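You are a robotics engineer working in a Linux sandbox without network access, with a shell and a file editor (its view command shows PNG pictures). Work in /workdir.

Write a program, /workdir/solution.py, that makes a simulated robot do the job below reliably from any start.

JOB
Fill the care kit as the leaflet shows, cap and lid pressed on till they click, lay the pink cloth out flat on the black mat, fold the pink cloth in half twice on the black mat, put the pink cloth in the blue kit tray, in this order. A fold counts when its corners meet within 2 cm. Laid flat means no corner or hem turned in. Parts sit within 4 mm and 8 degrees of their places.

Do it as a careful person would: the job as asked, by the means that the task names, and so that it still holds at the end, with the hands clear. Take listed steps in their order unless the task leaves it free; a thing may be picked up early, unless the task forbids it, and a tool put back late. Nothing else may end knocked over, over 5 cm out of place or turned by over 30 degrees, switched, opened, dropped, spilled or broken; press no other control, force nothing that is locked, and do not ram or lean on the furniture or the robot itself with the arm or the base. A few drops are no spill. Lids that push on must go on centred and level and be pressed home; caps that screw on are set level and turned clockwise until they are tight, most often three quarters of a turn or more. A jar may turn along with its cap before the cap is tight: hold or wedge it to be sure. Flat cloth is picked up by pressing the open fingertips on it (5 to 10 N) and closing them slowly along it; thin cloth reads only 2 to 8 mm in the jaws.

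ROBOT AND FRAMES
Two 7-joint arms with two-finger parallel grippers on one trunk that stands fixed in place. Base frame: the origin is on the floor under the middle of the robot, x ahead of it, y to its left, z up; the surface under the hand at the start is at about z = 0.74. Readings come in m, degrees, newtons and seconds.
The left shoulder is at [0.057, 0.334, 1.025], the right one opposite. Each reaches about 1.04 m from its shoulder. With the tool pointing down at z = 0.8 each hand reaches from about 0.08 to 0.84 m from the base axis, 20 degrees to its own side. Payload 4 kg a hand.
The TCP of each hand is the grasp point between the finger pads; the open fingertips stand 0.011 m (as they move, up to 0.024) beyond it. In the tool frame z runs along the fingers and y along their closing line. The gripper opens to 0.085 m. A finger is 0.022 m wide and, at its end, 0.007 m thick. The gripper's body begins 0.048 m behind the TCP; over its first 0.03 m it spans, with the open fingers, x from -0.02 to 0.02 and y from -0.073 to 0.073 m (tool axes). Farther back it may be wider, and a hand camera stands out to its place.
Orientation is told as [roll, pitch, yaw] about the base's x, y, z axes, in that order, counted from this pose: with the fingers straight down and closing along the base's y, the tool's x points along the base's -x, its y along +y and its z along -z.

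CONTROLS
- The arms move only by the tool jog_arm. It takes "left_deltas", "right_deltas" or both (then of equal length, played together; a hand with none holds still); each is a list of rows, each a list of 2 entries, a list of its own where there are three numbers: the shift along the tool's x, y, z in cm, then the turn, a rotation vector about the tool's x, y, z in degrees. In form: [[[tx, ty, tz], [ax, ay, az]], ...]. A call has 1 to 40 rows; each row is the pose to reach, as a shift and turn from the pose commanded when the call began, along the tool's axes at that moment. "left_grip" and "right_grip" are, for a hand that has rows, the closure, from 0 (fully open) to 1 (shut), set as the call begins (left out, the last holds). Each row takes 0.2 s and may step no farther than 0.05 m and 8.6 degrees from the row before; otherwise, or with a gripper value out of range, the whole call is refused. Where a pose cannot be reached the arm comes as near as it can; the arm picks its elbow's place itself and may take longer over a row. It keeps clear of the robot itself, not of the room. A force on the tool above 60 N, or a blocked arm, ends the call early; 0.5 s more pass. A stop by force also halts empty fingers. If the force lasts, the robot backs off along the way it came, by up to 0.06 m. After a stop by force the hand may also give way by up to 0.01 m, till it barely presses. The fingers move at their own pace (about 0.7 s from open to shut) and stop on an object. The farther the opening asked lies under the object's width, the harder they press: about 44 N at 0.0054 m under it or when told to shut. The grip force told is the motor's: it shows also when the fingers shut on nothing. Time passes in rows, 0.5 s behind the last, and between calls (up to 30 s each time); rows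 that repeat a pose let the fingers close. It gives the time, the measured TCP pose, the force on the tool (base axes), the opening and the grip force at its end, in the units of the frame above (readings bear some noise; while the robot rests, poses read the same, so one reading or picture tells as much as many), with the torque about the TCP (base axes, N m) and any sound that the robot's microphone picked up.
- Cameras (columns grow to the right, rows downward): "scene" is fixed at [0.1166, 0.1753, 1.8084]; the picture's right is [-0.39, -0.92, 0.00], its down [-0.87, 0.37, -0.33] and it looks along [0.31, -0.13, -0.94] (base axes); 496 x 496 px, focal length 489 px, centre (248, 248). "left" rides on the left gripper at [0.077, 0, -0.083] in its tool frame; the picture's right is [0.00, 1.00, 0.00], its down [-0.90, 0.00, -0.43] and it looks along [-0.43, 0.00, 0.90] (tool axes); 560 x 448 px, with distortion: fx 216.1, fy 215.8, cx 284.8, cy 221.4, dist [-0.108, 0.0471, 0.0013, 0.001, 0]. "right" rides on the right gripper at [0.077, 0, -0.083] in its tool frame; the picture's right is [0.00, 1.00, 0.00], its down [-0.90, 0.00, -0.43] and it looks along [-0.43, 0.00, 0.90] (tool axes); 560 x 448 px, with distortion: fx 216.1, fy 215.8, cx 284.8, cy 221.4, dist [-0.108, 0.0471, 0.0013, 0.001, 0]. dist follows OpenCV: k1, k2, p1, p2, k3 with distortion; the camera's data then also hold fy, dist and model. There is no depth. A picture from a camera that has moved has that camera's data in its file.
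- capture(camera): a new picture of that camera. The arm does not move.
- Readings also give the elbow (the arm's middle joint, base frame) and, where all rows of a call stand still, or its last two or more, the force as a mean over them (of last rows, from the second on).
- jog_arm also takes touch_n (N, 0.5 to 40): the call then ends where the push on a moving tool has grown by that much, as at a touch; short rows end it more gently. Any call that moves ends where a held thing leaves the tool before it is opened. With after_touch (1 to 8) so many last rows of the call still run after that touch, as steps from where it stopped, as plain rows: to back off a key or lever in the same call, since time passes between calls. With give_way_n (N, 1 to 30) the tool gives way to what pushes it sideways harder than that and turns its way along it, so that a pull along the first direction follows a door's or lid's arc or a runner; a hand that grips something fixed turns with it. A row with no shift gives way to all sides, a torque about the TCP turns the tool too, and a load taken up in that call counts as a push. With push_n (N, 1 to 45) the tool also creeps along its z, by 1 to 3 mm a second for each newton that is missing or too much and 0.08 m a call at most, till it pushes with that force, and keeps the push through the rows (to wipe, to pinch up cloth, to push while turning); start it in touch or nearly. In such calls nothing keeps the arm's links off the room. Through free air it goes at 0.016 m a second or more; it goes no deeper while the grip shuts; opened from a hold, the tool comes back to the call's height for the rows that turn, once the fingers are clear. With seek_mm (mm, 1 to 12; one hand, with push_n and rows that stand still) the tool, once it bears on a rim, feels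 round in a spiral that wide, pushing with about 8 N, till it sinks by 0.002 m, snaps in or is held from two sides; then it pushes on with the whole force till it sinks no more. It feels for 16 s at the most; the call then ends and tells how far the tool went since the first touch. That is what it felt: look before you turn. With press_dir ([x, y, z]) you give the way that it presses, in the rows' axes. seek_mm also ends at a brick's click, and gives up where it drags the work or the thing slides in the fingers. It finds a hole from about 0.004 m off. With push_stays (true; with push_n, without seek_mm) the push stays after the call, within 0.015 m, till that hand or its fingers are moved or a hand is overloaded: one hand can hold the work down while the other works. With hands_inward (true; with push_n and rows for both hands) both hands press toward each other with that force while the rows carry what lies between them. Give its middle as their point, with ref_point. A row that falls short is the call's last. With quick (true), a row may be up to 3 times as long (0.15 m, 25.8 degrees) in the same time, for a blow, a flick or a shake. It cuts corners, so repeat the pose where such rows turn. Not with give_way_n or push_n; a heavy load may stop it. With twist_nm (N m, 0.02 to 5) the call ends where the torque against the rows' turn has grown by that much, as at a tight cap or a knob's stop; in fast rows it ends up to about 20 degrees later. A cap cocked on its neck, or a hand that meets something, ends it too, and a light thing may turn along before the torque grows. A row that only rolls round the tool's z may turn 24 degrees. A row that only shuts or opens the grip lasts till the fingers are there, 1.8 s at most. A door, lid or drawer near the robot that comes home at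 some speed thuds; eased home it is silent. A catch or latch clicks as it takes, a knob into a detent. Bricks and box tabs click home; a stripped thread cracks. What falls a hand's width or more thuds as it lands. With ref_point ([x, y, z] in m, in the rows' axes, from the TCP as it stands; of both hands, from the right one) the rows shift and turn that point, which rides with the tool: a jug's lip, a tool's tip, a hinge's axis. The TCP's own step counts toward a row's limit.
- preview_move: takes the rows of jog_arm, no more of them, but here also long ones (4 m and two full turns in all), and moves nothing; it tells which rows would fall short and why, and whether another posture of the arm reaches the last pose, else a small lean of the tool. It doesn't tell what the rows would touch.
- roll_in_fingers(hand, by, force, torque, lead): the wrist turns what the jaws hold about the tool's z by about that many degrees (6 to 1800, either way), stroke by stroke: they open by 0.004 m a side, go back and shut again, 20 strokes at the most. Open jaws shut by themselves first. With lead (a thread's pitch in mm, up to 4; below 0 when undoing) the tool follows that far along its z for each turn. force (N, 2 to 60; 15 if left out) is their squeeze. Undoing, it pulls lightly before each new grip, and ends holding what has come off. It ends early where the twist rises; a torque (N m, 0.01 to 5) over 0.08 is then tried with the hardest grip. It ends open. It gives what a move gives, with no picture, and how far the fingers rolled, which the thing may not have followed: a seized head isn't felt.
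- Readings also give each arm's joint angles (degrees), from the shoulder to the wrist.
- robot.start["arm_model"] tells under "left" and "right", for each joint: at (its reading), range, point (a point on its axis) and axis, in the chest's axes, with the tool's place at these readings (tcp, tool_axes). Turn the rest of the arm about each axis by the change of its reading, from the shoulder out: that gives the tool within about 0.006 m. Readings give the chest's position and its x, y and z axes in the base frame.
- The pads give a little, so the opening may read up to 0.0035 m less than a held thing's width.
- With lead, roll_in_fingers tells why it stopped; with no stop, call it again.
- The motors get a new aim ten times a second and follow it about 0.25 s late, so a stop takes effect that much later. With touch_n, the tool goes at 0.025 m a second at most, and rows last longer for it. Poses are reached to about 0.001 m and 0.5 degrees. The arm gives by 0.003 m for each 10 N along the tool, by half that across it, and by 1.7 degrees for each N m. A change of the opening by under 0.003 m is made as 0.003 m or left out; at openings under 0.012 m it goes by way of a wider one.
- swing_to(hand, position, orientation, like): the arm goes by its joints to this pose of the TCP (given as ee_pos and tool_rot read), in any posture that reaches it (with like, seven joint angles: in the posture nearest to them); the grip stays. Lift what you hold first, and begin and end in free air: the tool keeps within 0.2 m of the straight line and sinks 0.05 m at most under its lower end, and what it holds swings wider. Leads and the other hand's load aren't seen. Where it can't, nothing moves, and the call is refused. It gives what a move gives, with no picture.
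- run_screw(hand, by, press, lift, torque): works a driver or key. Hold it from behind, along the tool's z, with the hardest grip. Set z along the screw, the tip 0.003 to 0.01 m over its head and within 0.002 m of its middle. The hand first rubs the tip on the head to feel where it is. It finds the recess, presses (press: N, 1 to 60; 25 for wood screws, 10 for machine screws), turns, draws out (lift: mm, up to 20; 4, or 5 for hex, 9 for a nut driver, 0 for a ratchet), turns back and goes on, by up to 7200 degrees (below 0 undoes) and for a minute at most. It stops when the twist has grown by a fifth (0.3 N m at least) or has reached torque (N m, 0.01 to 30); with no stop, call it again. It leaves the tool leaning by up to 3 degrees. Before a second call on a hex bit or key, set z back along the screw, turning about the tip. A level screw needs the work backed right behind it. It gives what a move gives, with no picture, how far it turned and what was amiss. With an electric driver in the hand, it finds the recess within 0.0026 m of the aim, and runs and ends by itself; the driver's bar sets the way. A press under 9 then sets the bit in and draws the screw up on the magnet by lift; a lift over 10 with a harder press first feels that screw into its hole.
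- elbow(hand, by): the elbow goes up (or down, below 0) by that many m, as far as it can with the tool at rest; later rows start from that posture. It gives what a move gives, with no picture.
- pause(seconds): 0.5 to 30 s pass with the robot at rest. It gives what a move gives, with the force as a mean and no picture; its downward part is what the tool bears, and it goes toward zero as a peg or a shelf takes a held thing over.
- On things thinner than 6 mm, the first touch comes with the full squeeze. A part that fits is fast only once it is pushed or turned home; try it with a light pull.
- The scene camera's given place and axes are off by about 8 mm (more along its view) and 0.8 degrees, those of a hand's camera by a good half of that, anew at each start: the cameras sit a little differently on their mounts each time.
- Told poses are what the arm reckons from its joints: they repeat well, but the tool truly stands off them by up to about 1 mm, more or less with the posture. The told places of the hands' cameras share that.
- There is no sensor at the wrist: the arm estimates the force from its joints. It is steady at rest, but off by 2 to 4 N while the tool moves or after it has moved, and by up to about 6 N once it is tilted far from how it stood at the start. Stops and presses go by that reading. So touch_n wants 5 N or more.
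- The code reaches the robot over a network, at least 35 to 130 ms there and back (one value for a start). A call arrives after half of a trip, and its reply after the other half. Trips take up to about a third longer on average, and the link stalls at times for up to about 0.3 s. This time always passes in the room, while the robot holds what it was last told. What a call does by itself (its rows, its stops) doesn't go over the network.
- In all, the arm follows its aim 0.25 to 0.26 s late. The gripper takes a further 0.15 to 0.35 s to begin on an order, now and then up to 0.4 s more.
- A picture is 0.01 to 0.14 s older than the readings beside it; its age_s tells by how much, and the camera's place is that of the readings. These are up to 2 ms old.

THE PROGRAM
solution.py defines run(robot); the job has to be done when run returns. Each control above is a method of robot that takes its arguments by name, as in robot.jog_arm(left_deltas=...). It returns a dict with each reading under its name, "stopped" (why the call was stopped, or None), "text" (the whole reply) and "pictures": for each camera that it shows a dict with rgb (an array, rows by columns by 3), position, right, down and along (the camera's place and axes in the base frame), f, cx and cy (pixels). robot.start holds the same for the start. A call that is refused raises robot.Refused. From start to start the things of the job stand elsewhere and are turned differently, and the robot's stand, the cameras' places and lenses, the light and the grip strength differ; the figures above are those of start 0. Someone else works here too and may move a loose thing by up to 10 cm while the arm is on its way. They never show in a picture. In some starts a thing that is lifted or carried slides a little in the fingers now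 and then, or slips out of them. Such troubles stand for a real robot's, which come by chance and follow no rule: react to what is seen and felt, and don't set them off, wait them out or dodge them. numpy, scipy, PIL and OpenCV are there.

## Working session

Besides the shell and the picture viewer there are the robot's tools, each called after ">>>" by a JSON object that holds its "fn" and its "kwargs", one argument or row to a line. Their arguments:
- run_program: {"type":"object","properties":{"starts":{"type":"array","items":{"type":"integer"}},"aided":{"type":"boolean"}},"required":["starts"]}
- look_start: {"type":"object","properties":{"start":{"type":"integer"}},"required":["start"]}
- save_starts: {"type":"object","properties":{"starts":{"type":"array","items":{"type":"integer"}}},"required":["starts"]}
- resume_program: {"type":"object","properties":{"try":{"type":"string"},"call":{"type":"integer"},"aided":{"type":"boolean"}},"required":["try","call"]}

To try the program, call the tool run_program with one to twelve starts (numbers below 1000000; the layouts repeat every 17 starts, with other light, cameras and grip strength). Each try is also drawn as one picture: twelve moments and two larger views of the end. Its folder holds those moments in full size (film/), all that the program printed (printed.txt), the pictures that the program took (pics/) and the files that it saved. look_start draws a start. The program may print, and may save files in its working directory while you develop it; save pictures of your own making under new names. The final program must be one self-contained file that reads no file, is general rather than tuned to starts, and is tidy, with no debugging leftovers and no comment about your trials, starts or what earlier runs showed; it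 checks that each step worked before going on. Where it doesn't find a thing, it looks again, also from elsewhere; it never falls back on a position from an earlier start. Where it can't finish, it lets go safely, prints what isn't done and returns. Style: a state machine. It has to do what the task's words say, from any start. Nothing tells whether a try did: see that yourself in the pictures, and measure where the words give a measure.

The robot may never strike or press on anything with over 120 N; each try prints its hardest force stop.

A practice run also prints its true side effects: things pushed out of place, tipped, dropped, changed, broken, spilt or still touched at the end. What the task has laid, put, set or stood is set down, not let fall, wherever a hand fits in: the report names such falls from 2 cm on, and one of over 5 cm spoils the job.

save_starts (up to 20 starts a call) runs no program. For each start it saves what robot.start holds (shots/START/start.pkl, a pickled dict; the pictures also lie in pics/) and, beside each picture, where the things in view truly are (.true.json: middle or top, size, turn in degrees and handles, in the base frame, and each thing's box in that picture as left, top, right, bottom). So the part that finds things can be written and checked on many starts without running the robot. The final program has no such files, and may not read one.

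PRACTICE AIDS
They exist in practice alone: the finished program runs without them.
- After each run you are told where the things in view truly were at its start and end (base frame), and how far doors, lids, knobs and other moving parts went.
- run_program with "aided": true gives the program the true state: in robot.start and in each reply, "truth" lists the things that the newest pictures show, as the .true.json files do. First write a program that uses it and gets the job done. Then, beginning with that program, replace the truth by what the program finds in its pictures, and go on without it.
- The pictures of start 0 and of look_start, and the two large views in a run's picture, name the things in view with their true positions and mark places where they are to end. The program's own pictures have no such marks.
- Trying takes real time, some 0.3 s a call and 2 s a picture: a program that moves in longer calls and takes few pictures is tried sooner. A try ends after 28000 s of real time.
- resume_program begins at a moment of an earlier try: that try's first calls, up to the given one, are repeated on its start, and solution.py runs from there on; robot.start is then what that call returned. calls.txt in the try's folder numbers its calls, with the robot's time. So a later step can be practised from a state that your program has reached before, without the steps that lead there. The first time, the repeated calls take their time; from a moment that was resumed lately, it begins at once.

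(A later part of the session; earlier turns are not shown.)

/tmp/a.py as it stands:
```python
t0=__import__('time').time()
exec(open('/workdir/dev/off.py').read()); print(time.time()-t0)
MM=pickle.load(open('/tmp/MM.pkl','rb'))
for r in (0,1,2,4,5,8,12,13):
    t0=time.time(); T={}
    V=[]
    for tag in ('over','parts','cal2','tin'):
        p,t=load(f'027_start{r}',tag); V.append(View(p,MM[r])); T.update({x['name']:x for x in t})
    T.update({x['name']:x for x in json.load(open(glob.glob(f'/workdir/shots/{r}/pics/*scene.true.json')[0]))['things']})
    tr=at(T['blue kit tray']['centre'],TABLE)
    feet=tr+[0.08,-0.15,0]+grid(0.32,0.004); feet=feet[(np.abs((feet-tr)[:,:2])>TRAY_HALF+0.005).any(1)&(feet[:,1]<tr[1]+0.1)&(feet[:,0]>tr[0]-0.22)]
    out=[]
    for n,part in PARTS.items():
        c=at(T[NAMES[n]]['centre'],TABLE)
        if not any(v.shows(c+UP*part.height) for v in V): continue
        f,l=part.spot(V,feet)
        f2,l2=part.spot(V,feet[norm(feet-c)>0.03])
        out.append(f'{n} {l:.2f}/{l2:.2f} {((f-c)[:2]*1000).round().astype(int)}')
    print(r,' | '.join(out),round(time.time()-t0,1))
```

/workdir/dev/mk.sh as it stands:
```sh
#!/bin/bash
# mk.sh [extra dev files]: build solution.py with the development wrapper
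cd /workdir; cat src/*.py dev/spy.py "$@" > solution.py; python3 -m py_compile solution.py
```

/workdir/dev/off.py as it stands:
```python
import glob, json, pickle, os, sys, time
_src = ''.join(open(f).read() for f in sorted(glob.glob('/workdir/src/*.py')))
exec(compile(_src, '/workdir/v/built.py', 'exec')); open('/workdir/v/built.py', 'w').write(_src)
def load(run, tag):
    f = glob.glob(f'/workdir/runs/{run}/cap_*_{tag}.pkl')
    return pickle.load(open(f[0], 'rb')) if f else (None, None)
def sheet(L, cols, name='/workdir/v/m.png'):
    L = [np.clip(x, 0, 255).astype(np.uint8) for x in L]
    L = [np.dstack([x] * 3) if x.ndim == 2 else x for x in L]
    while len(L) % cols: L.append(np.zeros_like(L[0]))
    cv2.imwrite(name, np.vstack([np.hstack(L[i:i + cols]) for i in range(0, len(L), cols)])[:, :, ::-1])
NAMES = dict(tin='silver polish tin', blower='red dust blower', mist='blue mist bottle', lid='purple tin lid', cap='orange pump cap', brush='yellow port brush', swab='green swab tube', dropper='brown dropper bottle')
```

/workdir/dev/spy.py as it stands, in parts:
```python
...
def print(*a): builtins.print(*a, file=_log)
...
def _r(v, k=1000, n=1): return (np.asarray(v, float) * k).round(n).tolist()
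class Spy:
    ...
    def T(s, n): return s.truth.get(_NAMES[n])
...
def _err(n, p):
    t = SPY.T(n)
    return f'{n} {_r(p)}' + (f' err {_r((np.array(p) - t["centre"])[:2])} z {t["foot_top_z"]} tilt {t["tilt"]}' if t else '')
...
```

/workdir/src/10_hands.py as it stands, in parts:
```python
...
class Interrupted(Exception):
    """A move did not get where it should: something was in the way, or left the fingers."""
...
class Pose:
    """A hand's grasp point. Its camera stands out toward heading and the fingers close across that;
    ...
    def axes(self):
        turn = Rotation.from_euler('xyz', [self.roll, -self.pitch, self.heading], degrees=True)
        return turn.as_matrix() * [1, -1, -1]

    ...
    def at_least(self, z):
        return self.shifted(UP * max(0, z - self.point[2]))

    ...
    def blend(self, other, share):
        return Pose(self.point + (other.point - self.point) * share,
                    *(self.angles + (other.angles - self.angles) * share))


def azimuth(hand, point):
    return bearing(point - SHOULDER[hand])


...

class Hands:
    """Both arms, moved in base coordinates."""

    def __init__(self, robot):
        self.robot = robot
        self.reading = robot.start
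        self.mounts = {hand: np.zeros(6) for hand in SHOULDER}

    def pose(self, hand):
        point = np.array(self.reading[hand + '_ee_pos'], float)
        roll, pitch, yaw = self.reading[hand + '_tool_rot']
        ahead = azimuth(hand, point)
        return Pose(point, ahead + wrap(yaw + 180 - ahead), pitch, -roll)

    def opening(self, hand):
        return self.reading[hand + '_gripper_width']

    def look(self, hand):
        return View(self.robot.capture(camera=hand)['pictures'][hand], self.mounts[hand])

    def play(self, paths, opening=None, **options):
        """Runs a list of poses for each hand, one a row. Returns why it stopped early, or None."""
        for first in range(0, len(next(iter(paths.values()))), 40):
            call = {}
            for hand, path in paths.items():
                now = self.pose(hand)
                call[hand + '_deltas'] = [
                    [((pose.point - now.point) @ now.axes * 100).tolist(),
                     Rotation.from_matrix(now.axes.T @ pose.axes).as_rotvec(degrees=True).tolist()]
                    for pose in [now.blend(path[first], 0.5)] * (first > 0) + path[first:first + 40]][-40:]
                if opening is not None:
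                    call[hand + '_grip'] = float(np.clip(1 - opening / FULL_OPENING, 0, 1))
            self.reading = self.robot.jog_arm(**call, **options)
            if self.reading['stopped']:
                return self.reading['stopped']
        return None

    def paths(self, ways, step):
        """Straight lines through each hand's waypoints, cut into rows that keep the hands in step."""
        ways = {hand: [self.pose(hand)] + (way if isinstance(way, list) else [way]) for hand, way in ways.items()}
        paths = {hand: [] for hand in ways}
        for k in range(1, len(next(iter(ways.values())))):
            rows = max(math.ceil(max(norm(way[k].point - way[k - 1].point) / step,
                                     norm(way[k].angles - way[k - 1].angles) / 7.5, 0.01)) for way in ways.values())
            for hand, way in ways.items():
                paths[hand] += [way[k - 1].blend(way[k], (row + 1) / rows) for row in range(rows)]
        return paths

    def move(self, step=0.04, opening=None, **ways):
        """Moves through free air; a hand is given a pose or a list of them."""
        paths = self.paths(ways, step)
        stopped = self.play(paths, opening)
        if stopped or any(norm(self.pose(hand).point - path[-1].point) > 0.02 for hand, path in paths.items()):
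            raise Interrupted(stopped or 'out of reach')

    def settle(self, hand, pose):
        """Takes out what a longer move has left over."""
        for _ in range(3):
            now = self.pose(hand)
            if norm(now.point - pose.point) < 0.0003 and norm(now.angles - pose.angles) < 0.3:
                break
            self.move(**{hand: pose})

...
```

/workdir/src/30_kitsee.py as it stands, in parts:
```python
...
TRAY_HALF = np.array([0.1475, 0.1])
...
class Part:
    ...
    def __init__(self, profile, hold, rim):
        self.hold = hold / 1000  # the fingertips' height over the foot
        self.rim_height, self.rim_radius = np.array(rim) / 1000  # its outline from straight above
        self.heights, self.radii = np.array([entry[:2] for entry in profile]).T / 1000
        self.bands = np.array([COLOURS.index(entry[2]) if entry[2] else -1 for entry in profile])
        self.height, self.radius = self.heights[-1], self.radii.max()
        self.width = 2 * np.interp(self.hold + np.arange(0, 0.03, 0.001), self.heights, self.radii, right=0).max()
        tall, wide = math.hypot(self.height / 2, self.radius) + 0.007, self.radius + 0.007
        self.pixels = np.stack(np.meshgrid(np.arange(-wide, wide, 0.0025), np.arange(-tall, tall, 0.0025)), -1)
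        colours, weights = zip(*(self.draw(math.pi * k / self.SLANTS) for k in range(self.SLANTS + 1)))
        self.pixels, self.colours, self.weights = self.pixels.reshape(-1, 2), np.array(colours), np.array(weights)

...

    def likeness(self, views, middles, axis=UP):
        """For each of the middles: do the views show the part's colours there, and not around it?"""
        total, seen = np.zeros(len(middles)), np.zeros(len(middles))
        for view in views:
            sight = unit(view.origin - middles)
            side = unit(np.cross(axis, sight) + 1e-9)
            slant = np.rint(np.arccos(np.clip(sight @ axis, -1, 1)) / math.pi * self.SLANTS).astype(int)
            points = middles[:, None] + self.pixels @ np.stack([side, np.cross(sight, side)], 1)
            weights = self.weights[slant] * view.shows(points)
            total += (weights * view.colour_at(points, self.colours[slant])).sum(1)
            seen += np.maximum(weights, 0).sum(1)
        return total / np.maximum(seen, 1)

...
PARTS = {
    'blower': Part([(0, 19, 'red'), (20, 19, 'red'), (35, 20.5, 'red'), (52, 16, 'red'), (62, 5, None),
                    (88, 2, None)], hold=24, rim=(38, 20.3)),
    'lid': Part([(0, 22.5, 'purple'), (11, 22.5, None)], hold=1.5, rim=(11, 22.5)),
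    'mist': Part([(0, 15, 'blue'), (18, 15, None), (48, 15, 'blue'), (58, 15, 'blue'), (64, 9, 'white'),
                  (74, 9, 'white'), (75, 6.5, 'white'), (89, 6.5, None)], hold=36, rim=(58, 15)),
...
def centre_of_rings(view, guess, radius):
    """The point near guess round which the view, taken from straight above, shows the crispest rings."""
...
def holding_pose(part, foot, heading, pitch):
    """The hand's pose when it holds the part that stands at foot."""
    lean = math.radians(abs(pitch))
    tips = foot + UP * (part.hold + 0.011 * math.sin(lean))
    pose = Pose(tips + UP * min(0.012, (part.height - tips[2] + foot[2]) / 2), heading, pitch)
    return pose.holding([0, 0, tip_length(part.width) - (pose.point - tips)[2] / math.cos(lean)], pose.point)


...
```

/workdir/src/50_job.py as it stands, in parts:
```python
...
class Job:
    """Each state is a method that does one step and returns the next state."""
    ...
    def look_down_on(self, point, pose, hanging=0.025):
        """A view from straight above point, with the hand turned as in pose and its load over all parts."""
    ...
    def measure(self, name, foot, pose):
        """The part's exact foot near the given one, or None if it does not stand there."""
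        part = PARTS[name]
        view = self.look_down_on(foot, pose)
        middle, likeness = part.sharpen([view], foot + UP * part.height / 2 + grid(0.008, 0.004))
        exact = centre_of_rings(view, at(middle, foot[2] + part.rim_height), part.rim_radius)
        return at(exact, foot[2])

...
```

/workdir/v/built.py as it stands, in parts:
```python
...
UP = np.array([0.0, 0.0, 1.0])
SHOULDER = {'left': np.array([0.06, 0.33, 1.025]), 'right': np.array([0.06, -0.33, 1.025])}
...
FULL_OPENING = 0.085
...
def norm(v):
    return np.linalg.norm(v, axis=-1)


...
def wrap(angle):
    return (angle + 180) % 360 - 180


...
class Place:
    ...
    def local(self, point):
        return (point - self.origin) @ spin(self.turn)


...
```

```bash
cd /workdir; grep -E "interrupted|measure|picking|seek|push_n" runs/028_start0/log.txt runs/028_start7/log.txt | cut -d: -f2- | cut -c1-400; grep -E "measure|picking|push_n" runs/028_start8/log.txt | cut -c1-420
```

```text
    picking_pose ('tin', array([9., 0., 0.]))
    measure tin [440.1, -306.1, 740.0] err [-0.9, 0.9] z [0.74, 0.77] tilt 0
    measure tin [395.9, -121.8, 744.0] err [-1.1, 1.2] z [0.744, 0.774] tilt 0
    picking_pose ('blower', array([31.,  0.,  0.]))
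    measure blower [494.5, -207.7, 740.0] err [-0.5, 1.3] z [0.74, 0.828] tilt 0
interrupted: the fingers are empty
    picking_pose ('blower', array([51.,  0.,  0.]))
    measure blower [493.8, -206.3, 740.0] err [-1.2, 0.7] z [0.74, 0.828] tilt 0
interrupted: the fingers are empty
    picking_pose ('blower', array([21.,  0.,  0.]))
    measure blower [492.8, -205.2, 740.0] err [-1.2, 0.8] z [0.74, 0.828] tilt 0
interrupted: the fingers are empty
    picking_pose ('blower', array([31.,  0.,  0.]))
    measure blower [492.1, -203.6, 740.0] err [-0.9, 1.4] z [0.74, 0.828] tilt 0
interrupted: the fingers are empty
    picking_pose ('blower', array([21.,  0.,  0.]))
    measure blower [491.3, -202.7, 740.0] err [-1.7, 1.3] z [0.74, 0.828] tilt 0
interrupted: the fingers are empty
    picking_pose ('blower', array([32.,  0.,  0.]))
    measure blower [491.8, -201.2, 740.0] err [-1.2, 0.8] z [0.74, 0.828] tilt 0
interrupted: the fingers are empty
    picking_pose ('tin', array([19.,  0.,  0.]))
    measure tin [630.6, -388.6, 740.0] err [-0.4, 0.4] z [0.74, 0.77] tilt 0
    measure tin [396.3, -122.8, 744.0] err [0.3, 1.2] z [0.744, 0.774] tilt 0
    picking_pose ('blower', array([-12.,   0.,   0.]))
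    measure blower [412.9, -369.4, 740.0] err [-0.1, 0.6] z [0.74, 0.828] tilt 0
    measure blower [396.5, -58.8, 744.0] err [0.5, 0.2] z [0.744, 0.832] tilt 0
    picking_pose ('mist', array([  6., -24.,   0.]))
    measure mist [326.5, -232.7, 740.0] err [2.5, 1.3] z [0.74, 0.829] tilt 0
    picking_pose ('mist', array([  5., -24.,   0.]))
    measure mist [326.6, -233.2, 740.0] err [2.6, 0.8] z [0.74, 0.829] tilt 0
    picking_pose ('mist', array([  6., -24.,   0.]))
    measure mist [326.2, -233.2, 740.0] err [2.2, 0.8] z [0.74, 0.829] tilt 0
    picking_pose ('mist', array([  5., -24.,   0.]))
    measure mist [326.4, -233.5, 740.0] err [2.4, 0.5] z [0.74, 0.829] tilt 0
    picking_pose ('mist', array([ -4., -24.,   0.]))
    measure mist [325.9, -233.8, 740.0] err [1.9, 0.2] z [0.74, 0.829] tilt 0
    measure mist [401.4, 8.9, 744.0] err [1.4, 0.9] z [0.744, 0.833] tilt 0
    picking_pose ('lid', array([65.,  0.,  0.]))
    measure lid [547.3, -243.0, 740.0] err [0.3, 1.0] z [0.74, 0.751] tilt 0
  #155 t=221.6 {'push_n': 30} r [398.8, -121.5, 785.1] [0.9, 0.0, -133.2] F=[-5.5, -1.7, 29.9] w=44.8/22.1 
    measure lid [398.3, -122.6, 766.0] err [0.3, 0.4] z [0.768, 0.779] tilt 0
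    picking_pose ('cap', array([-51.,   0.,   0.]))
    measure cap [473.1, -299.6, 740.0] err [0.1, 1.4] z [0.74, 0.767] tilt 0
  #177 t=252.3 {'push_n': 30} r [402.3, 10.5, 837.7] [0.2, 0.3, -140.1] F=[-3.7, -3.4, 27.0] w=22.4/29.3 heard: snap
    measure cap [401.8, 9.9, 808.0] err [0.8, 1.9] z [0.81, 0.838] tilt 0
    picking_pose ('brush', array([61.,  0.,  0.]))
    measure brush [484.1, -360.8, 740.0] err [1.1, 1.2] z [0.74, 0.8] tilt 0
  #198 t=283.2 {'push_n': 12, 'seek_mm': 4} r [350.2, -115.5, 787.8] [0.4, -0.2, -168.5] F=[-1.2, -0.1, 1.6] w=27.2/29.0 the right tool went since the first touch: [0.0019, -0.0017, -0.0139] stopped in row 3 (right hand): it sank and bears again, or is held from two sides; the commanded pose is now the measured one
    measure brush [348.5, -115.8, 744.0] err [0.5, 0.2] z [0.744, 0.804] tilt 0
    picking_pose ('swab', array([108.,   0.,   0.]))
    measure swab [523.9, -306.8, 740.0] err [0.9, 1.2] z [0.74, 0.806] tilt 0
  #222 t=316.9 {'push_n': 12, 'seek_mm': 4} r [350.9, -51.5, 804.7] [0.0, 0.1, -171.1] F=[0.3, 0.8, 0.7] w=18.8/29.2 the right tool went since the first touch: [0.0005, -0.0015, -0.0139] stopped in row 3 (right hand): it sank and bears again, or is held from two sides; the commanded pose is now the measured one
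    measure swab [350.0, -50.9, 744.0] err [1.0, 1.1] z [0.744, 0.81] tilt 0
    picking_pose ('dropper', array([-37.,   0.,   0.]))
    measure dropper [426.1, -209.8, 740.0] err [0.1, 1.2] z [0.74, 0.808] tilt 0
    measure dropper [354.8, 10.0, 744.0] err [0.8, 1.0] z [0.744, 0.812] tilt 0
    picking_pose ('tin', array([-18.,   0.,   0.]))
    measure tin [509.8, -427.5, 740.0] err [-0.2, 1.5] z [0.74, 0.77] tilt 0
  #42 t=71.6 {'push_n': 12, 'seek_mm': 4} r [494.5, -323.1, 784.7] [0.0, -0.3, 176.0] F=[-0.1, -1.4, 0.4] w=44.0/28.0 the right tool went since the first touch: [-0.0014, -0.001, -0.0139] stopped in row 3 (right hand): it sank and bears again, or is held from two sides; the commanded pose is now the measured one
    measure tin [495.3, -321.9, 744.0] err [-0.7, 1.1] z [0.744, 0.774] tilt 0
    picking_pose ('blower', array([ 4., 28.,  0.]))
    measure blower [826.2, -475.3, 740.0] err [-1.8, -0.3] z [0.74, 0.828] tilt 0
  #66 t=104.5 {'push_n': 12, 'seek_mm': 4} r [489.8, -261.6, 794.7] [0.3, 28.7, -145.4] F=[2.5, -0.7, -0.5] w=36.4/10.5 the right tool went since the first touch: [-0.0005, 0.0001, -0.0128] stopped in row 3 (right hand): it sank and bears again, or is held from two sides; the commanded pose is now the measured one
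    measure blower [495.6, -259.5, 744.0] err [-0.4, 0.5] z [0.744, 0.832] tilt 0
    picking_pose ('mist', array([-39.,   0.,   0.]))
    measure mist [402.3, -413.5, 740.0] err [0.3, 0.5] z [0.74, 0.829] tilt 0
    measure mist [500.8, -190.3, 744.0] err [-0.2, 0.7] z [0.744, 0.833] tilt 0
    picking_pose ('lid', array([-28.,   0.,   0.]))
    measure lid [675.1, -472.6, 740.0] err [0.1, 1.4] z [0.74, 0.751] tilt 0
  #113 t=162.6 {'push_n': 30} r [495.5, -322.5, 792.6] [0.5, 0.3, 136.2] F=[-7.8, -3.2, 29.9] w=44.8/28.9 
    measure lid [496.4, -322.0, 766.0] err [0.4, 1.0] z [0.768, 0.779] tilt 0
    picking_pose ('cap', array([-5.,  4.,  0.]))
    measure cap [720.3, -570.8, 740.0] err [-0.7, 1.2] z [0.74, 0.767] tilt 0
  #137 t=194.8 {'push_n': 30} r [502.7, -189.2, 841.9] [0.3, 4.9, -167.1] F=[-2.9, -5.3, 28.1] w=22.8/35.4 heard: snap
    measure cap [500.5, -189.8, 808.0] err [0.5, 1.2] z [0.81, 0.838] tilt 0
    picking_pose ('brush', array([  5., -16.,   0.]))
    measure brush [424.8, -537.3, 740.0] err [-0.2, 1.7] z [0.74, 0.8] tilt 0
    measure brush [448.5, -313.2, 744.0] err [0.5, 0.8] z [0.744, 0.804] tilt 0
    picking_pose ('swab', array([1., 0., 0.]))
    measure swab [480.2, -511.2, 740.0] err [-0.8, 0.8] z [0.74, 0.806] tilt 0
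    measure swab [450.8, -249.8, 744.0] err [-0.2, 1.2] z [0.744, 0.81] tilt 0
    picking_pose ('dropper', array([-2.,  8.,  0.]))
    measure dropper [592.8, -488.0, 740.0] err [-0.2, 1.0] z [0.74, 0.808] tilt 0
    measure dropper [454.1, -188.9, 744.0] err [0.1, 0.1] z [0.744, 0.812] tilt 0
```

```bash
cd /workdir; for s in 7 8; do grep -A7 -B3 "STATE press_on" runs/028_start$s/log.txt | cut -c1-290; done; grep -B2 interrupted runs/028_start0/log.txt | head -8 | cut -c1-200; grep -A4 "measure mist" runs/028_start7/log.txt | head -12 | cut -c1-200; grep -c heard runs/028*/log.txt; grep "right_grip" runs/028_start7/log.txt | grep -v "/0\.[0-9]" | cut -c1-150
```

```text
  #151 t=215.8 {} r [398.0, -121.8, 810.4] [0.1, -0.5, -133.1] F=[0.0, -0.3, -0.9] w=44.8/25.3 
  #152 t=216.7 {} r [397.2, -122.2, 809.3] [-0.1, 0.2, -133.2] F=[-0.2, 0.7, 0.3] w=44.8/24.5 
  #153 t=217.5 {} r [397.2, -122.1, 809.3] [0.1, -0.5, -133.6] F=[-0.3, -1.2, 1.1] w=44.8/24.5 
STATE press_on t=217.5 wall=344
  #154 t=219.4 {'touch_n': 6} r [398.1, -122.4, 791.4] [0.0, -0.6, -133.1] F=[-1.0, 0.5, -1.1] w=44.8/21.6 heard: snap stopped in row 6 (right hand): the force on the tool changed by as much as was asked; the commanded pose now lies on the row's line, as far along as the tool got
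  #155 t=221.6 {'push_n': 30} r [398.8, -121.5, 785.1] [0.9, 0.0, -133.2] F=[-5.5, -1.7, 29.9] w=44.8/22.1 
STATE let_go t=221.6 wall=351
  #156 t=223.4 {'right_grip': 0.38} r [399.6, -121.3, 785.1] [0.9, 0.0, -133.2] F=[1.4, 1.4, 0.0] w=53.6/0.0 
  #157 t=225.2 {} r [343.9, -180.4, 862.9] [-0.8, -0.5, -133.2] F=[0.0, -0.6, -0.5] w=53.6/0.1 
  #158 capture right
    sharpen ('lid [399.4, -122.3, 771.5] err [1.4, 0.7] z [0.768, 0.779] tilt 0', np.float64(0.78))
--
    centre_of_rings ([400.8, 8.6, 802.0], 'moved', [-0.1, -0.2])
  #174 t=246.8 {} r [400.7, 8.6, 876.5] [-0.2, -0.2, -140.7] F=[-0.2, 0.7, 0.0] w=22.8/29.1 
  #175 t=247.6 {} r [400.9, 8.5, 877.3] [-0.2, -0.2, -140.2] F=[-0.7, -0.5, 1.5] w=22.8/29.1 
STATE press_on t=247.6 wall=397
  #176 t=250.1 {'touch_n': 6} r [401.4, 8.8, 852.7] [0.0, -0.4, -140.2] F=[1.3, 0.0, 1.4] w=22.8/29.5 stopped in row 10 (right hand): the force on the tool changed by as much as was asked; the commanded pose now lies on the row's line, as far along as the tool got
  #177 t=252.3 {'push_n': 30} r [402.3, 10.5, 837.7] [0.2, 0.3, -140.1] F=[-3.7, -3.4, 27.0] w=22.4/29.3 heard: snap
STATE let_go t=252.3 wall=410
  #178 t=253.9 {'right_grip': 0.64} r [402.5, 10.6, 836.6] [0.2, 0.3, -140.1] F=[0.1, -0.7, 0.7] w=30.8/0.1 
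  #179 t=255.3 {} r [340.8, -43.5, 862.8] [-0.1, -0.6, -140.1] F=[-0.3, 0.6, -0.5] w=30.8/0.1 
  #180 capture right
    sharpen ('cap [403.6, 10.8, 822.0] err [2.6, 2.8] z [0.81, 0.838] tilt 0', np.float64(0.87))
  #109 t=157.0 {} r [496.2, -321.9, 809.8] [0.0, 0.1, 135.7] F=[-0.4, -0.1, 0.2] w=44.8/28.1 
  #110 t=157.8 {} r [495.5, -321.0, 810.1] [0.0, 0.1, 136.2] F=[-1.2, 0.5, 0.2] w=44.8/28.2 
  #111 t=158.5 {} r [496.2, -321.9, 810.1] [0.0, 0.1, 136.2] F=[-1.0, 0.8, 0.6] w=44.8/28.1 
STATE press_on t=158.5 wall=228
  #112 t=160.5 {'touch_n': 6} r [495.1, -322.8, 793.0] [0.1, 0.1, 136.2] F=[-0.2, -2.0, 0.9] w=44.8/28.7 heard: snap stopped in row 7 (right hand): the force on the tool changed by as much as was asked; the commanded pose now lies on the row's line, as far along as the tool got
  #113 t=162.6 {'push_n': 30} r [495.5, -322.5, 792.6] [0.5, 0.3, 136.2] F=[-7.8, -3.2, 29.9] w=44.8/28.9 
STATE let_go t=162.6 wall=237
  #114 t=164.2 {'right_grip': 0.38} r [496.0, -322.8, 792.5] [0.6, 0.3, 136.3] F=[-0.9, 0.5, 0.4] w=53.6/0.1 
  #115 t=166.6 {} r [439.7, -269.0, 861.7] [-0.8, 0.0, 135.9] F=[-1.0, -0.7, 0.6] w=53.6/0.0 
  #116 capture right
    sharpen ('lid [496.7, -320.9, 771.5] err [0.7, 2.1] z [0.768, 0.779] tilt 0', np.float64(0.8))
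--
  #133 t=188.8 {} r [500.4, -189.6, 877.6] [0.1, 3.9, -167.6] F=[-1.4, 0.9, 0.5] w=22.8/35.0 
  #134 t=189.5 {} r [499.9, -191.1, 878.6] [0.1, 3.9, -167.6] F=[-0.5, 0.4, -0.9] w=22.8/35.9 
  #135 t=190.3 {} r [499.8, -190.2, 877.9] [-0.1, 4.4, -167.1] F=[0.0, -0.8, -0.5] w=22.8/35.1 
STATE press_on t=190.3 wall=286
  #136 t=192.6 {'touch_n': 6} r [499.9, -189.8, 853.1] [0.1, 4.1, -167.2] F=[1.6, -0.4, 0.0] w=22.8/35.5 stopped in row 9 (right hand): the force on the tool changed by as much as was asked; the commanded pose now lies on the row's line, as far along as the tool got
  #137 t=194.8 {'push_n': 30} r [502.7, -189.2, 841.9] [0.3, 4.9, -167.1] F=[-2.9, -5.3, 28.1] w=22.8/35.4 heard: snap
STATE let_go t=194.8 wall=298
  #138 t=196.8 {'right_grip': 0.64} r [502.3, -189.0, 842.2] [0.4, 4.9, -167.1] F=[0.5, -1.6, 1.6] w=30.8/0.0 
  #139 t=198.0 {} r [429.5, -205.8, 860.9] [-0.5, 3.1, -167.6] F=[0.5, -0.1, -0.1] w=30.8/0.0 
  #140 capture right
    sharpen ('cap [502.2, -190.0, 822.0] err [2.2, 1.0] z [0.81, 0.838] tilt 0', np.float64(0.87))
  #56 t=85.4 {} r [494.6, -207.3, 787.5] [-0.2, 0.5, -148.7] F=[0.1, 1.5, 1.3] w=57.8/0.1 
  #57 t=87.4 {'right_grip': 0.61} r [495.0, -207.3, 786.9] [-0.1, 0.5, -148.7] F=[-0.4, 1.5, 2.0] w=35.6/12.7 
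interrupted: the fingers are empty
--
  #76 t=112.1 {} r [493.5, -206.4, 786.9] [-0.1, 0.1, -128.9] F=[0.3, 0.5, 3.3] w=56.8/0.0 
  #77 t=114.1 {'right_grip': 0.61} r [493.1, -206.6, 787.5] [-0.1, 0.1, -128.9] F=[0.1, 0.7, 2.7] w=35.6/11.9 
interrupted: the fingers are empty
--
    measure mist [326.5, -232.7, 740.0] err [2.5, 1.3] z [0.74, 0.829] tilt 0
  #68 t=102.0 {'right_grip': 0.46} r [330.7, -231.7, 874.3] [0.0, -24.0, -173.8] F=[-1.9, 1.9, -0.2] w=46.4/0.1 
  #69 capture right
    sharpen ('mist [315.8, -234.0, 784.5] err [-8.2, -0.0] z [0.74, 0.829] tilt 0', np.float64(0.55))
STATE survey t=102.0 wall=147
--
    measure mist [326.6, -233.2, 740.0] err [2.6, 0.8] z [0.74, 0.829] tilt 0
  #80 t=120.6 {'right_grip': 0.46} r [331.3, -232.8, 875.3] [-0.2, -23.7, -174.7] F=[-0.3, 0.7, 0.7] w=46.4/0.1 
  #81 capture right
    sharpen ('mist [316.6, -234.6, 784.5] err [-7.4, -0.6] z [0.74, 0.829] tilt 0', np.float64(0.58))
STATE survey t=120.6 wall=177
--
runs/028_start0/log.txt:0
runs/028_start7/log.txt:2
runs/028_start8/log.txt:2
  #34 t=56.5 {'right_grip': 0.58} r [630.8, -388.2, 779.2] [-0.1, 0.4, -161.1] F=[-0.2, -0.3, -0.6] w=43.5/25.1 
  #57 t=86.0 {'right_grip': 0.61} r [413.1, -369.7, 787.8] [-0.2, -0.3, 168.5] F=[1.2, -0.4, 1.7] w=36.5/9.7 
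  #126 t=183.0 {'right_grip': 0.74} r [330.3, -234.1, 802.2] [0.1, -24.4, 175.9] F=[-0.1, -0.2, 1.7] w=30.0/25.7 
  #147 t=209.2 {'right_grip': 0.56} r [547.2, -242.8, 763.2] [-0.3, -0.3, -115.0] F=[0.8, 0.7, -0.3] w=44.8/24.9 
  #171 t=241.3 {'right_grip': 0.83} r [473.2, -299.1, 772.6] [-0.1, -0.2, 129.7] F=[-0.1, 1.1, 2.2] w=22.8/29.1 
  #191 t=270.6 {'right_grip': 0.78} r [484.0, -360.6, 784.1] [0.0, 0.0, -119.3] F=[1.1, 0.4, 0.9] w=27.2/29.2 
  #214 t=302.4 {'right_grip': 0.87} r [523.7, -306.3, 800.9] [0.0, -0.1, -72.1] F=[-0.6, 0.4, 0.3] w=18.8/29.9 
  #238 t=335.2 {'right_grip': 0.81} r [426.5, -209.4, 786.3] [-0.1, 0.3, 143.4] F=[0.0, 1.6, 0.3] w=23.6/25.3 
```

```bash
cd /workdir; python3 - <<'E'
s=open('src/10_hands.py').read()
a=s.index("class Hands:"); b=s.index("    def opening(self")
s=s[:a]+'''class Hands:
    """Both arms, moved in base coordinates."""

    def __init__(self, robot):
        self.robot = robot
        self.reading = robot.start
        self.mounts = {hand: np.zeros(6) for hand in SHOULDER}
        self.pose = {hand: self.measured(hand) for hand in SHOULDER}  # as last commanded

    def measured(self, hand):
        point = np.array(self.reading[hand + '_ee_pos'], float)
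        roll, pitch, yaw = self.reading[hand + '_tool_rot']
        ahead = azimuth(hand, point)
        return Pose(point, ahead + wrap(yaw + 180 - ahead), pitch, -roll)

    def track(self, hand, aim):
        """Keeps the commanded pose, and lets the readings slowly correct it."""
        now = self.measured(hand)
        close = norm(now.point - aim.point) < 0.002 and norm(now.angles - aim.angles) < 1.2
        self.pose[hand] = aim.blend(now, 0.2) if close else now

'''+s[b:]
a=s.index("    def play(self"); 
s=s[:a]+'''    def play(self, paths, opening=None, **options):
        """Runs a list of poses for each hand, one a row. Returns why it stopped early, or None."""
        for first in range(0, len(next(iter(paths.values()))), 40):
            call = {}
            for hand, path in paths.items():
                now = self.pose[hand]
                call[hand + '_deltas'] = [[((pose.point - now.point) @ now.axes * 100).tolist(),
                                           Rotation.from_matrix(now.axes.T @ pose.axes).as_rotvec(degrees=True).tolist()]
                                          for pose in path[first:first + 40]]
                if opening is not None:
                    call[hand + '_grip'] = float(np.clip(1 - opening / FULL_OPENING, 0, 1))
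            self.reading = self.robot.jog_arm(**call, **options)
            for hand, path in paths.items():
                aim = path[first:first + 40][-1]
                self.track(hand, aim)
                if self.reading['stopped'] or norm(self.pose[hand].point - aim.point) > 0.008 and 'push_n' not in options:
                    return self.reading['stopped'] or 'out of reach'
        return None

    def paths(self, ways, step):
        """Straight lines through each hand's waypoints, cut into rows that keep the hands in step."""
        ways = {hand: [self.pose[hand]] + (way if isinstance(way, list) else [way]) for hand, way in ways.items()}
        paths = {hand: [] for hand in ways}
        for k in range(1, len(next(iter(ways.values())))):
            rows = max(math.ceil(max(norm(way[k].point - way[k - 1].point) / step,
                                     norm(way[k].angles - way[k - 1].angles) / 7.2, 0.01)) for way in ways.values())
            for hand, way in ways.items():
                paths[hand] += [way[k - 1].blend(way[k], (row + 1) / rows) for row in range(rows)]
        return paths

    def move(self, step=0.04, opening=None, **ways):
        """Moves through free air; a hand is given a pose or a list of them."""
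        paths = self.paths(ways, step)
        stopped = self.play({hand: path + path[-1:] for hand, path in paths.items()}, opening)
        if stopped:
            raise Interrupted(stopped)

    def feel(self, hand, pose, force=6):
        """Moves slowly toward pose; tells whether the hand met something on the way."""
        return bool(self.play(self.paths({hand: pose}, 0.004), touch_n=force))

    def press(self, hand, force, rows, opening=None, **options):
        """Stands still and presses straight down."""
        now = self.pose[hand]
        return self.play({hand: [now] * rows}, opening, push_n=force, press_dir=(-UP @ now.axes).tolist(), **options)

    def set_opening(self, opening, *hands):
        self.play({hand: [self.pose[hand]] for hand in hands}, opening)

    def swing(self, hand, pose):
        """Goes to pose by the joints, elbow up and the wrist in the middle of its range."""
        sign, ahead = (1 if hand == 'right' else -1), azimuth(hand, pose.point)
        self.reading = self.robot.swing_to(
            hand=hand, position=pose.point.tolist(), orientation=[-pose.roll, pose.pitch, wrap(pose.heading + 180)],
            like=[sign * ahead, 0, 0, 105, 0, 55, sign * (pose.heading - ahead)])
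        self.track(hand, pose)
'''
open('src/10_hands.py','w').write(s)
import re
s=open('src/50_job.py').read()
s=re.sub(r"hands\.pose\(([^)]*)\)",r"hands.pose[\1]",s)
s=re.sub(r" *self.hands.settle.*\n","",s)
open('src/50_job.py','w').write(s)
s=open('src/30_kitsee.py').read()
a=s.index("        tall, wide ="); b=s.index("    def likeness")
s=s[:a]+'''        self.pixels, self.colours, self.weights = (
            np.array(column) for column in zip(*(self.draw(math.pi * k / self.SLANTS) for k in range(self.SLANTS + 1))))

    def draw(self, slant):
        """The part seen from this slant: each pixel's place (sideways, up, toward the eye), colour and weight.
        Weights are positive on the part and negative around it."""
        tall, wide = math.hypot(self.height / 2, self.radius) + 0.007, self.radius + 0.007
        side, up, depth = np.meshgrid(np.arange(-wide, wide, 0.0025), np.arange(-tall, tall, 0.0025),
                                      np.arange(0.06, -0.06, -0.0005))
        z = self.height / 2 + up * math.sin(slant) + depth * math.cos(slant)
        out = np.hypot(side, depth * math.sin(slant) - up * math.cos(slant))
        solid = out < np.interp(z, self.heights, self.radii, left=-1, right=-1)
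        z, depth = (np.take_along_axis(a, solid.argmax(-1)[..., None], -1)[..., 0] for a in (z, depth))
        colours = np.where(solid.any(-1), self.bands[np.searchsorted(self.heights, z) - 1], -1)
        gap, nearest = distance_transform_edt(colours < 0, return_indices=True)
        colours, depth = colours[tuple(nearest)], depth[tuple(nearest)]
        weights = np.zeros(gap.shape)
        for colour in set(self.bands) - {-1}:
            on, around = (colours == colour) & (gap == 0), (colours == colour) & (gap < 2.5) & ~solid.any(-1)
            weights += math.sqrt(on.sum()) * (on / max(on.sum(), 1) - 0.7 * around / max(around.sum(), 1))
        pixels = np.stack([side[..., 0], up[..., 0], depth], -1).reshape(-1, 3)
        return pixels, colours.ravel(), weights.ravel() / max(weights[weights > 0].sum(), 1e-9)

'''+s[b:]
s=s.replace("self.pixels @ np.stack([side, np.cross(sight, side)], 1)","self.pixels[slant] @ np.stack([side, np.cross(sight, side), sight], 1)")
open('src/30_kitsee.py','w').write(s)
E
python3 /tmp/a.py
cat > dev/exp10.py <<'E'

def test(self):
    H = self.hands
    name = max(('tin', 'cap', 'lid'), key=lambda n: min([norm(self.loose[n] - f) for m, f in self.loose.items() if m != n] + [(np.abs(self.tray.local(self.loose[n])[:2]) - TRAY_HALF).max() + 0.03]) - (self.loose[n][0] > 0.62))
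    part = PARTS[name]; foot = self.loose[name]
    foot = self.measure(name, foot, Pose(foot))
    for hd in (0, 90, 0):
        pose = holding_pose(part, foot, hd, 0)
        H.move(right=[H.pose['right'].at_least(0.875), pose.at_least(0.875), pose], opening=part.width + 0.012)
        H.move(right=pose)
        H.set_opening(part.width - 0.008, 'right'); print('GRASP', hd, _r(H.measured('right').point - foot)[:2]); H.set_opening(part.width + 0.012, 'right')
        print('ERR after grasp', _r(self.measure(name, foot, Pose(foot)) - foot))
    for hd, hang in ((0, 0.025), (0, 0.125), (60, 0.025), (120, 0.025), (120, 0.125), (0, 0.025), (-60, 0.025), (-120, 0.025), (-120, 0.125), (0, 0.025)):
        v = self.look_down_on(foot, Pose(foot, hd), hang); e1 = centre_of_rings(v, foot + UP * part.rim_height, part.rim_radius) - foot
        H.move(right=H.pose['right']); v = H.look('right'); e2 = centre_of_rings(v, foot + UP * part.rim_height, part.rim_radius) - foot
        print('ERR', hd, hang, _r(e1[:2]), _r(e2[:2]), H.reading['right_joint angles'])
    print('ERR truth', _err(name, foot))
Job.pick = test
E
dev/mk.sh dev/exp10.py
```

```text
3.217165470123291
0 blower 0.88/0.24 [-1  3] | lid 0.88/0.00 [2 1] | mist 0.75/0.38 [2 2] | cap 0.81/0.31 [-1  2] | tin 0.80/0.61 [-3  1] | brush 0.73/0.38 [-1  2] | swab 0.58/0.35 [-3  1] | dropper 0.53/0.40 [-3  0] 4.9
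1 lid 0.79/0.00 [-4  2] | mist 0.75/0.25 [ 0 -2] | cap 0.93/0.22 [ 5 -3] | tin 0.84/0.46 [0 2] | brush 0.65/0.21 [-2  1] | dropper 0.55/0.36 [-2 -1] 3.2
2 blower 0.85/0.24 [5 0] | lid 0.82/0.00 [ 1 -1] | cap 0.71/0.24 [-1  0] | tin 0.74/0.55 [ 2 -1] | brush 0.79/0.31 [2 1] | dropper 0.64/0.37 [ 0 -1] 3.2
4 blower 0.82/0.30 [-2 -2] | lid 0.71/0.13 [-3  0] | mist 0.82/0.32 [1 0] | cap 0.50/0.40 [-1  2] | tin 0.89/0.50 [-3 -2] | brush 0.72/0.29 [-1  2] | swab 0.61/0.38 [-2  2] 3.7
5 blower 0.84/0.28 [-3  0] | lid 0.80/0.00 [-3 -1] | cap 0.89/0.23 [-1 -2] | tin 0.78/0.54 [-1  1] | brush 0.75/0.25 [-1  0] | swab 0.47/0.36 [-3  0] | dropper 0.61/0.43 [-5  2] 3.6
8 lid 0.85/0.00 [2 1] | mist 0.64/0.30 [-1  0] | cap 0.92/0.27 [ 0 -1] | tin 0.82/0.46 [-1  1] | brush 0.63/0.23 [-1  0] | swab 0.64/0.35 [-3 -1] | dropper 0.66/0.36 [0 0] 3.5
12 blower 0.89/0.21 [-2 -1] | lid 0.87/0.00 [1 0] | mist 0.67/0.38 [ 0 -1] | cap 0.83/0.24 [ 0 -2] | tin 0.83/0.67 [-4 -4] | swab 0.70/0.35 [-4 -1] | dropper 0.61/0.48 [-3  0] 3.7
13 lid 0.83/0.00 [ 0 -1] | mist 0.52/0.37 [-2  0] | cap 0.85/0.21 [1 0] | tin 0.79/0.58 [-1  3] | brush 0.83/0.26 [3 2] | swab 0.49/0.35 [-1  3] | dropper 0.64/0.42 [2 1] 3.6
```

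>>> {"fn": "run_program", "kwargs": {
  "starts": [1,2],
  "aided": true
}}

```text
start 1: the program ran to its end; ended at 113 s after 81 calls; force stops 0; side effects: none; picture: runs/029_start1/film.png
truly, at the start (base frame, m): blue mist bottle middle [0.64, -0.586, 0.784], turned -158.0 degrees; red dust blower middle [0.722, -0.47, 0.784], turned 14.0 degrees; silver polish tin middle [0.545, -0.452, 0.755], turned -79.0 degrees; brown dropper bottle middle [0.488, -0.604, 0.774], turned -97.0 degrees; green swab tube middle [0.77, -0.336, 0.773], turned 16.0 degrees; yellow port brush middle [0.413, -0.551, 0.77], turned 40.0 degrees; orange pump cap middle [0.761, -0.394, 0.754], turned -22.0 degrees; purple tin lid middle [0.464, -0.476, 0.745], turned 54.0 degrees; pink cloth middle [0.831, 0.167, 0.76], its own corners [[0.852, 0.05, 0.764], [0.859, 0.173, 0.743], [0.851, 0.292, 0.741], [0.747, 0.095, 0.741]], 32% lying open; black mat top [0.582, 0.08, 0.74], turned -90.0 degrees; kit case top [0.622, -0.26, 0.744], turned -90.0 degrees; black loudspeaker middle [0.555, -0.861, 0.756], turned -90.0 degrees; copper backed screen middle [0.597, -0.775, 0.754], turned -90.0 degrees; wide parts rest middle [0.597, -0.725, 0.746], turned -90.0 degrees; pocketed middle frame middle [0.597, -0.675, 0.756], turned -90.0 degrees; blue kit tray middle [0.575, -0.26, 0.752], turned -90.0 degrees
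truly, at the end (base frame, m): blue mist bottle middle [0.64, -0.586, 0.784], turned -158.0 degrees; red dust blower middle [0.722, -0.47, 0.784], turned 14.0 degrees; silver polish tin middle [0.545, -0.451, 0.755], turned -80.0 degrees; brown dropper bottle middle [0.488, -0.604, 0.774], turned -97.0 degrees; green swab tube middle [0.77, -0.336, 0.773], turned 16.0 degrees; yellow port brush middle [0.413, -0.551, 0.77], turned 40.0 degrees; orange pump cap middle [0.761, -0.394, 0.754], turned -22.0 degrees; purple tin lid middle [0.464, -0.476, 0.745], turned 54.0 degrees; pink cloth middle [0.831, 0.167, 0.76], its own corners [[0.852, 0.05, 0.764], [0.859, 0.173, 0.743], [0.851, 0.292, 0.741], [0.747, 0.095, 0.741]], 32% lying open; black mat top [0.582, 0.08, 0.74], turned -90.0 degrees; kit case top [0.622, -0.26, 0.744], turned -90.0 degrees; blue kit tray middle [0.575, -0.26, 0.752], turned -90.0 degrees; pocketed middle frame middle [0.597, -0.675, 0.756], turned -90.0 degrees; wide parts rest middle [0.597, -0.725, 0.746], turned -90.0 degrees; copper backed screen middle [0.597, -0.775, 0.754], turned -90.0 degrees
seated [] {'calibrate': 1}

start 2: the program ran to its end; ended at 113 s after 81 calls; force stops 0; side effects: none; picture: runs/029_start2/film.png
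truly, at the start (base frame, m): blue mist bottle middle [0.28, -0.267, 0.784], turned -163.0 degrees; red dust blower middle [0.71, -0.289, 0.784], turned 144.0 degrees; silver polish tin middle [0.548, -0.338, 0.755], turned -1.0 degrees; brown dropper bottle middle [0.396, -0.37, 0.774], turned 179.0 degrees; green swab tube middle [0.798, -0.334, 0.773], turned 42.0 degrees; yellow port brush middle [0.572, -0.26, 0.77], turned -81.0 degrees; orange pump cap middle [0.325, -0.25, 0.754], turned 180.0 degrees; purple tin lid middle [0.44, -0.256, 0.745], turned -171.0 degrees; pink cloth middle [0.828, 0.313, 0.758], its own corners [[0.852, 0.198, 0.759], [0.85, 0.307, 0.741], [0.872, 0.452, 0.741], [0.739, 0.273, 0.741]], 33% lying open; black mat top [0.482, 0.23, 0.74], turned -90.0 degrees; kit case top [0.522, -0.11, 0.744], turned -90.0 degrees; blue kit tray middle [0.475, -0.11, 0.752], turned -90.0 degrees; pocketed middle frame middle [0.497, -0.525, 0.756], turned -90.0 degrees; care kit leaflet middle [0.796, -0.019, 0.873], turned -93.0 degrees; wide parts rest middle [0.497, -0.575, 0.746], turned -90.0 degrees
truly, at the end (base frame, m): blue mist bottle middle [0.28, -0.267, 0.784], turned -163.0 degrees; red dust blower middle [0.71, -0.289, 0.784], turned 144.0 degrees; silver polish tin middle [0.55, -0.339, 0.755], turned -1.0 degrees; brown dropper bottle middle [0.396, -0.37, 0.774], turned 179.0 degrees; green swab tube middle [0.798, -0.334, 0.773], turned 42.0 degrees; yellow port brush middle [0.572, -0.26, 0.77], turned -81.0 degrees; orange pump cap middle [0.325, -0.25, 0.754], turned 180.0 degrees; purple tin lid middle [0.44, -0.256, 0.745], turned -171.0 degrees; pink cloth middle [0.828, 0.313, 0.758], its own corners [[0.852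, 0.198, 0.759], [0.85, 0.307, 0.741], [0.872, 0.452, 0.741], [0.739, 0.273, 0.741]], 33% lying open; black mat top [0.482, 0.23, 0.74], turned -90.0 degrees; kit case top [0.522, -0.11, 0.744], turned -90.0 degrees; pocketed middle frame middle [0.497, -0.525, 0.756], turned -90.0 degrees; wide parts rest middle [0.497, -0.575, 0.746], turned -90.0 degrees; blue kit tray middle [0.475, -0.11, 0.752], turned -90.0 degrees; copper backed screen middle [0.497, -0.625, 0.754], turned -90.0 degrees; black loudspeaker middle [0.455, -0.711, 0.756], turned -90.0 degrees
seated [] {'calibrate': 1}
```

```bash
cd /workdir; grep -hE "ERR|GRASP|align" runs/029*/log.txt | cut -c1-200
```

```text
    align ([578.9, -253.9], 0.48, [], np.float64(0.93))
    align ([574.2, -257.4], 0.2, [-7.1, 1.2, 2.3, 2.7, 0.9, 3.2], np.float64(0.99))
GRASP 0 [0.0, -0.3]
ERR after grasp [0.1, 1.6, 0.0]
GRASP 90 [0.4, 0.2]
ERR after grasp [-0.1, 1.9, 0.0]
GRASP 0 [-0.4, 0.1]
ERR after grasp [-0.4, 2.0, 0.0]
ERR 0 0.025 [-0.2, 1.7] [-0.2, 1.7] [-25.4, 28.2, -11.9, 105.1, 7.3, 47.3, 10.0]
ERR 0 0.125 [0.1, 2.0] [0.2, 2.0] [-26.1, 20.4, -12.9, 95.8, 4.7, 64.2, 12.2]
ERR 60 0.025 [-0.3, 1.7] [-0.4, 1.7] [-38.6, 36.6, -25.1, 92.7, 18.3, 54.9, 67.0]
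ERR 120 0.025 [-0.1, 1.6] [-0.1, 1.6] [-38.1, 33.2, -24.2, 92.5, 15.7, 57.8, 62.0]
ERR 120 0.125 [0.3, 2.4] [0.4, 2.2] [-38.9, 27.1, -25.7, 82.3, 12.2, 73.4, 65.3]
ERR 0 0.025 [0.0, 1.6] [-0.0, 1.7] [-25.1, 28.2, -11.6, 104.8, 6.9, 47.6, 10.0]
ERR -60 0.025 [-0.0, 2.0] [-0.1, 2.1] [-3.5, 30.1, 4.9, 100.5, -3.1, 49.6, -50.4]
ERR -120 0.025 [-0.1, 1.6] [0.1, 1.7] [5.6, 39.2, 19.6, 84.7, -14.4, 58.6, -102.5]
ERR -120 0.125 [-0.1, 2.0] [-0.1, 2.0] [6.3, 33.2, 21.5, 75.6, -12.1, 73.4, -104.5]
ERR 0 0.025 [0.1, 1.8] [-0.1, 1.8] [-21.7, 28.0, -7.2, 105.0, 4.6, 47.4, 12.2]
ERR truth tin [545.1, -450.4, 740.0] err [0.1, 0.6] z [0.74, 0.77] tilt 0
    align ([469.8, -102.6], 0.51, [], np.float64(0.89))
    align ([475.8, -110.7], 0.19, [0.7, 0.0, -3.4, 8.7, -6.1, -6.5], np.float64(0.99))
GRASP 0 [-0.1, 0.1]
ERR after grasp [0.0, -1.2, 0.0]
GRASP 90 [0.4, -0.1]
ERR after grasp [1.9, -1.3, 0.0]
GRASP 0 [-0.2, 0.1]
ERR after grasp [1.6, -1.1, 0.0]
ERR 0 0.025 [1.8, -1.0] [1.8, -1.0] [-9.8, 27.0, -11.4, 107.2, 7.0, 46.4, -5.3]
ERR 0 0.125 [2.0, -0.9] [2.1, -1.0] [-10.8, 18.9, -12.4, 97.8, 4.3, 63.7, -3.0]
ERR 60 0.025 [2.1, -1.0] [2.0, -1.0] [-25.7, 33.7, -24.4, 98.0, 17.0, 52.2, 54.3]
ERR 120 0.025 [1.9, -0.7] [2.0, -0.6] [-29.1, 45.4, -38.2, 81.5, 29.6, 63.3, 106.0]
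ERR 120 0.125 [1.4, -1.5] [1.5, -1.5] [-29.4, 39.5, -40.7, 72.2, 25.3, 77.1, 109.9]
ERR 0 0.025 [1.8, -1.3] [1.8, -1.3] [-9.6, 27.0, -11.2, 107.2, 6.7, 46.6, -5.2]
ERR -60 0.025 [1.4, -1.4] [1.4, -1.4] [10.4, 30.6, 5.1, 99.4, -3.7, 50.3, -63.7]
ERR -120 0.025 [1.4, -0.9] [1.5, -1.0] [17.7, 39.7, 20.0, 83.7, -14.9, 59.2, -114.1]
ERR -120 0.125 [1.9, -2.0] [2.0, -2.1] [18.7, 33.9, 22.0, 74.5, -12.4, 73.9, -116.5]
ERR 0 0.025 [1.8, -1.2] [1.8, -1.2] [-6.3, 26.6, -6.9, 107.4, 4.5, 46.3, -3.1]
ERR truth tin [549.6, -339.1, 740.0] err [-0.4, -0.1] z [0.74, 0.77] tilt 0
```

```bash
cd /workdir; cat > /tmp/b.py <<'E'
exec(open('/workdir/dev/off.py').read())
import re
for run in ('029_start1','029_start2','028_start7'):
    A=[];B=[];C=[]
    for l in open(f'runs/{run}/log.txt'):
        m=re.search(r' r (\[.*?\]) (\[.*?\])',l)
        if m: p=np.array(eval(m[1]))/1000; r=eval(m[2])
        m=re.search(r'#(\d+) capture',l)
        if m:
            pic=pickle.load(open(f'runs/{run}/cap_{int(m[1]):03d}.pkl','rb'))[0]
            R=Pose(p,r[2]+180,r[1],-r[0]).axes
            A.append(np.c_[np.eye(3),R]); B.append(pic['position']-p); C.append(R.T@np.array([pic['right'],pic['down'],pic['along']]).T)
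    x=np.linalg.lstsq(np.vstack(A),np.concatenate(B),rcond=None)[0]
    print(run,(x*1000).round(2),((np.vstack(A)@x-np.concatenate(B))*1000).std().round(2), np.std(C,0).max())
E
python3 /tmp/b.py
```

```text
029_start1 [-5.400e-01  1.400e+00 -6.100e-01  7.697e+01  1.000e-02 -8.347e+01] 0.16 0.0011265517178908537
029_start2 [ 1.360e+00 -6.300e-01  1.900e-01  7.683e+01 -2.000e-02 -8.271e+01] 0.16 0.0011171978350506366
028_start7 [ 3.100e-01  1.270e+00 -1.000e-01  7.696e+01  6.000e-02 -8.291e+01] 0.25 0.0010882708361058954
```

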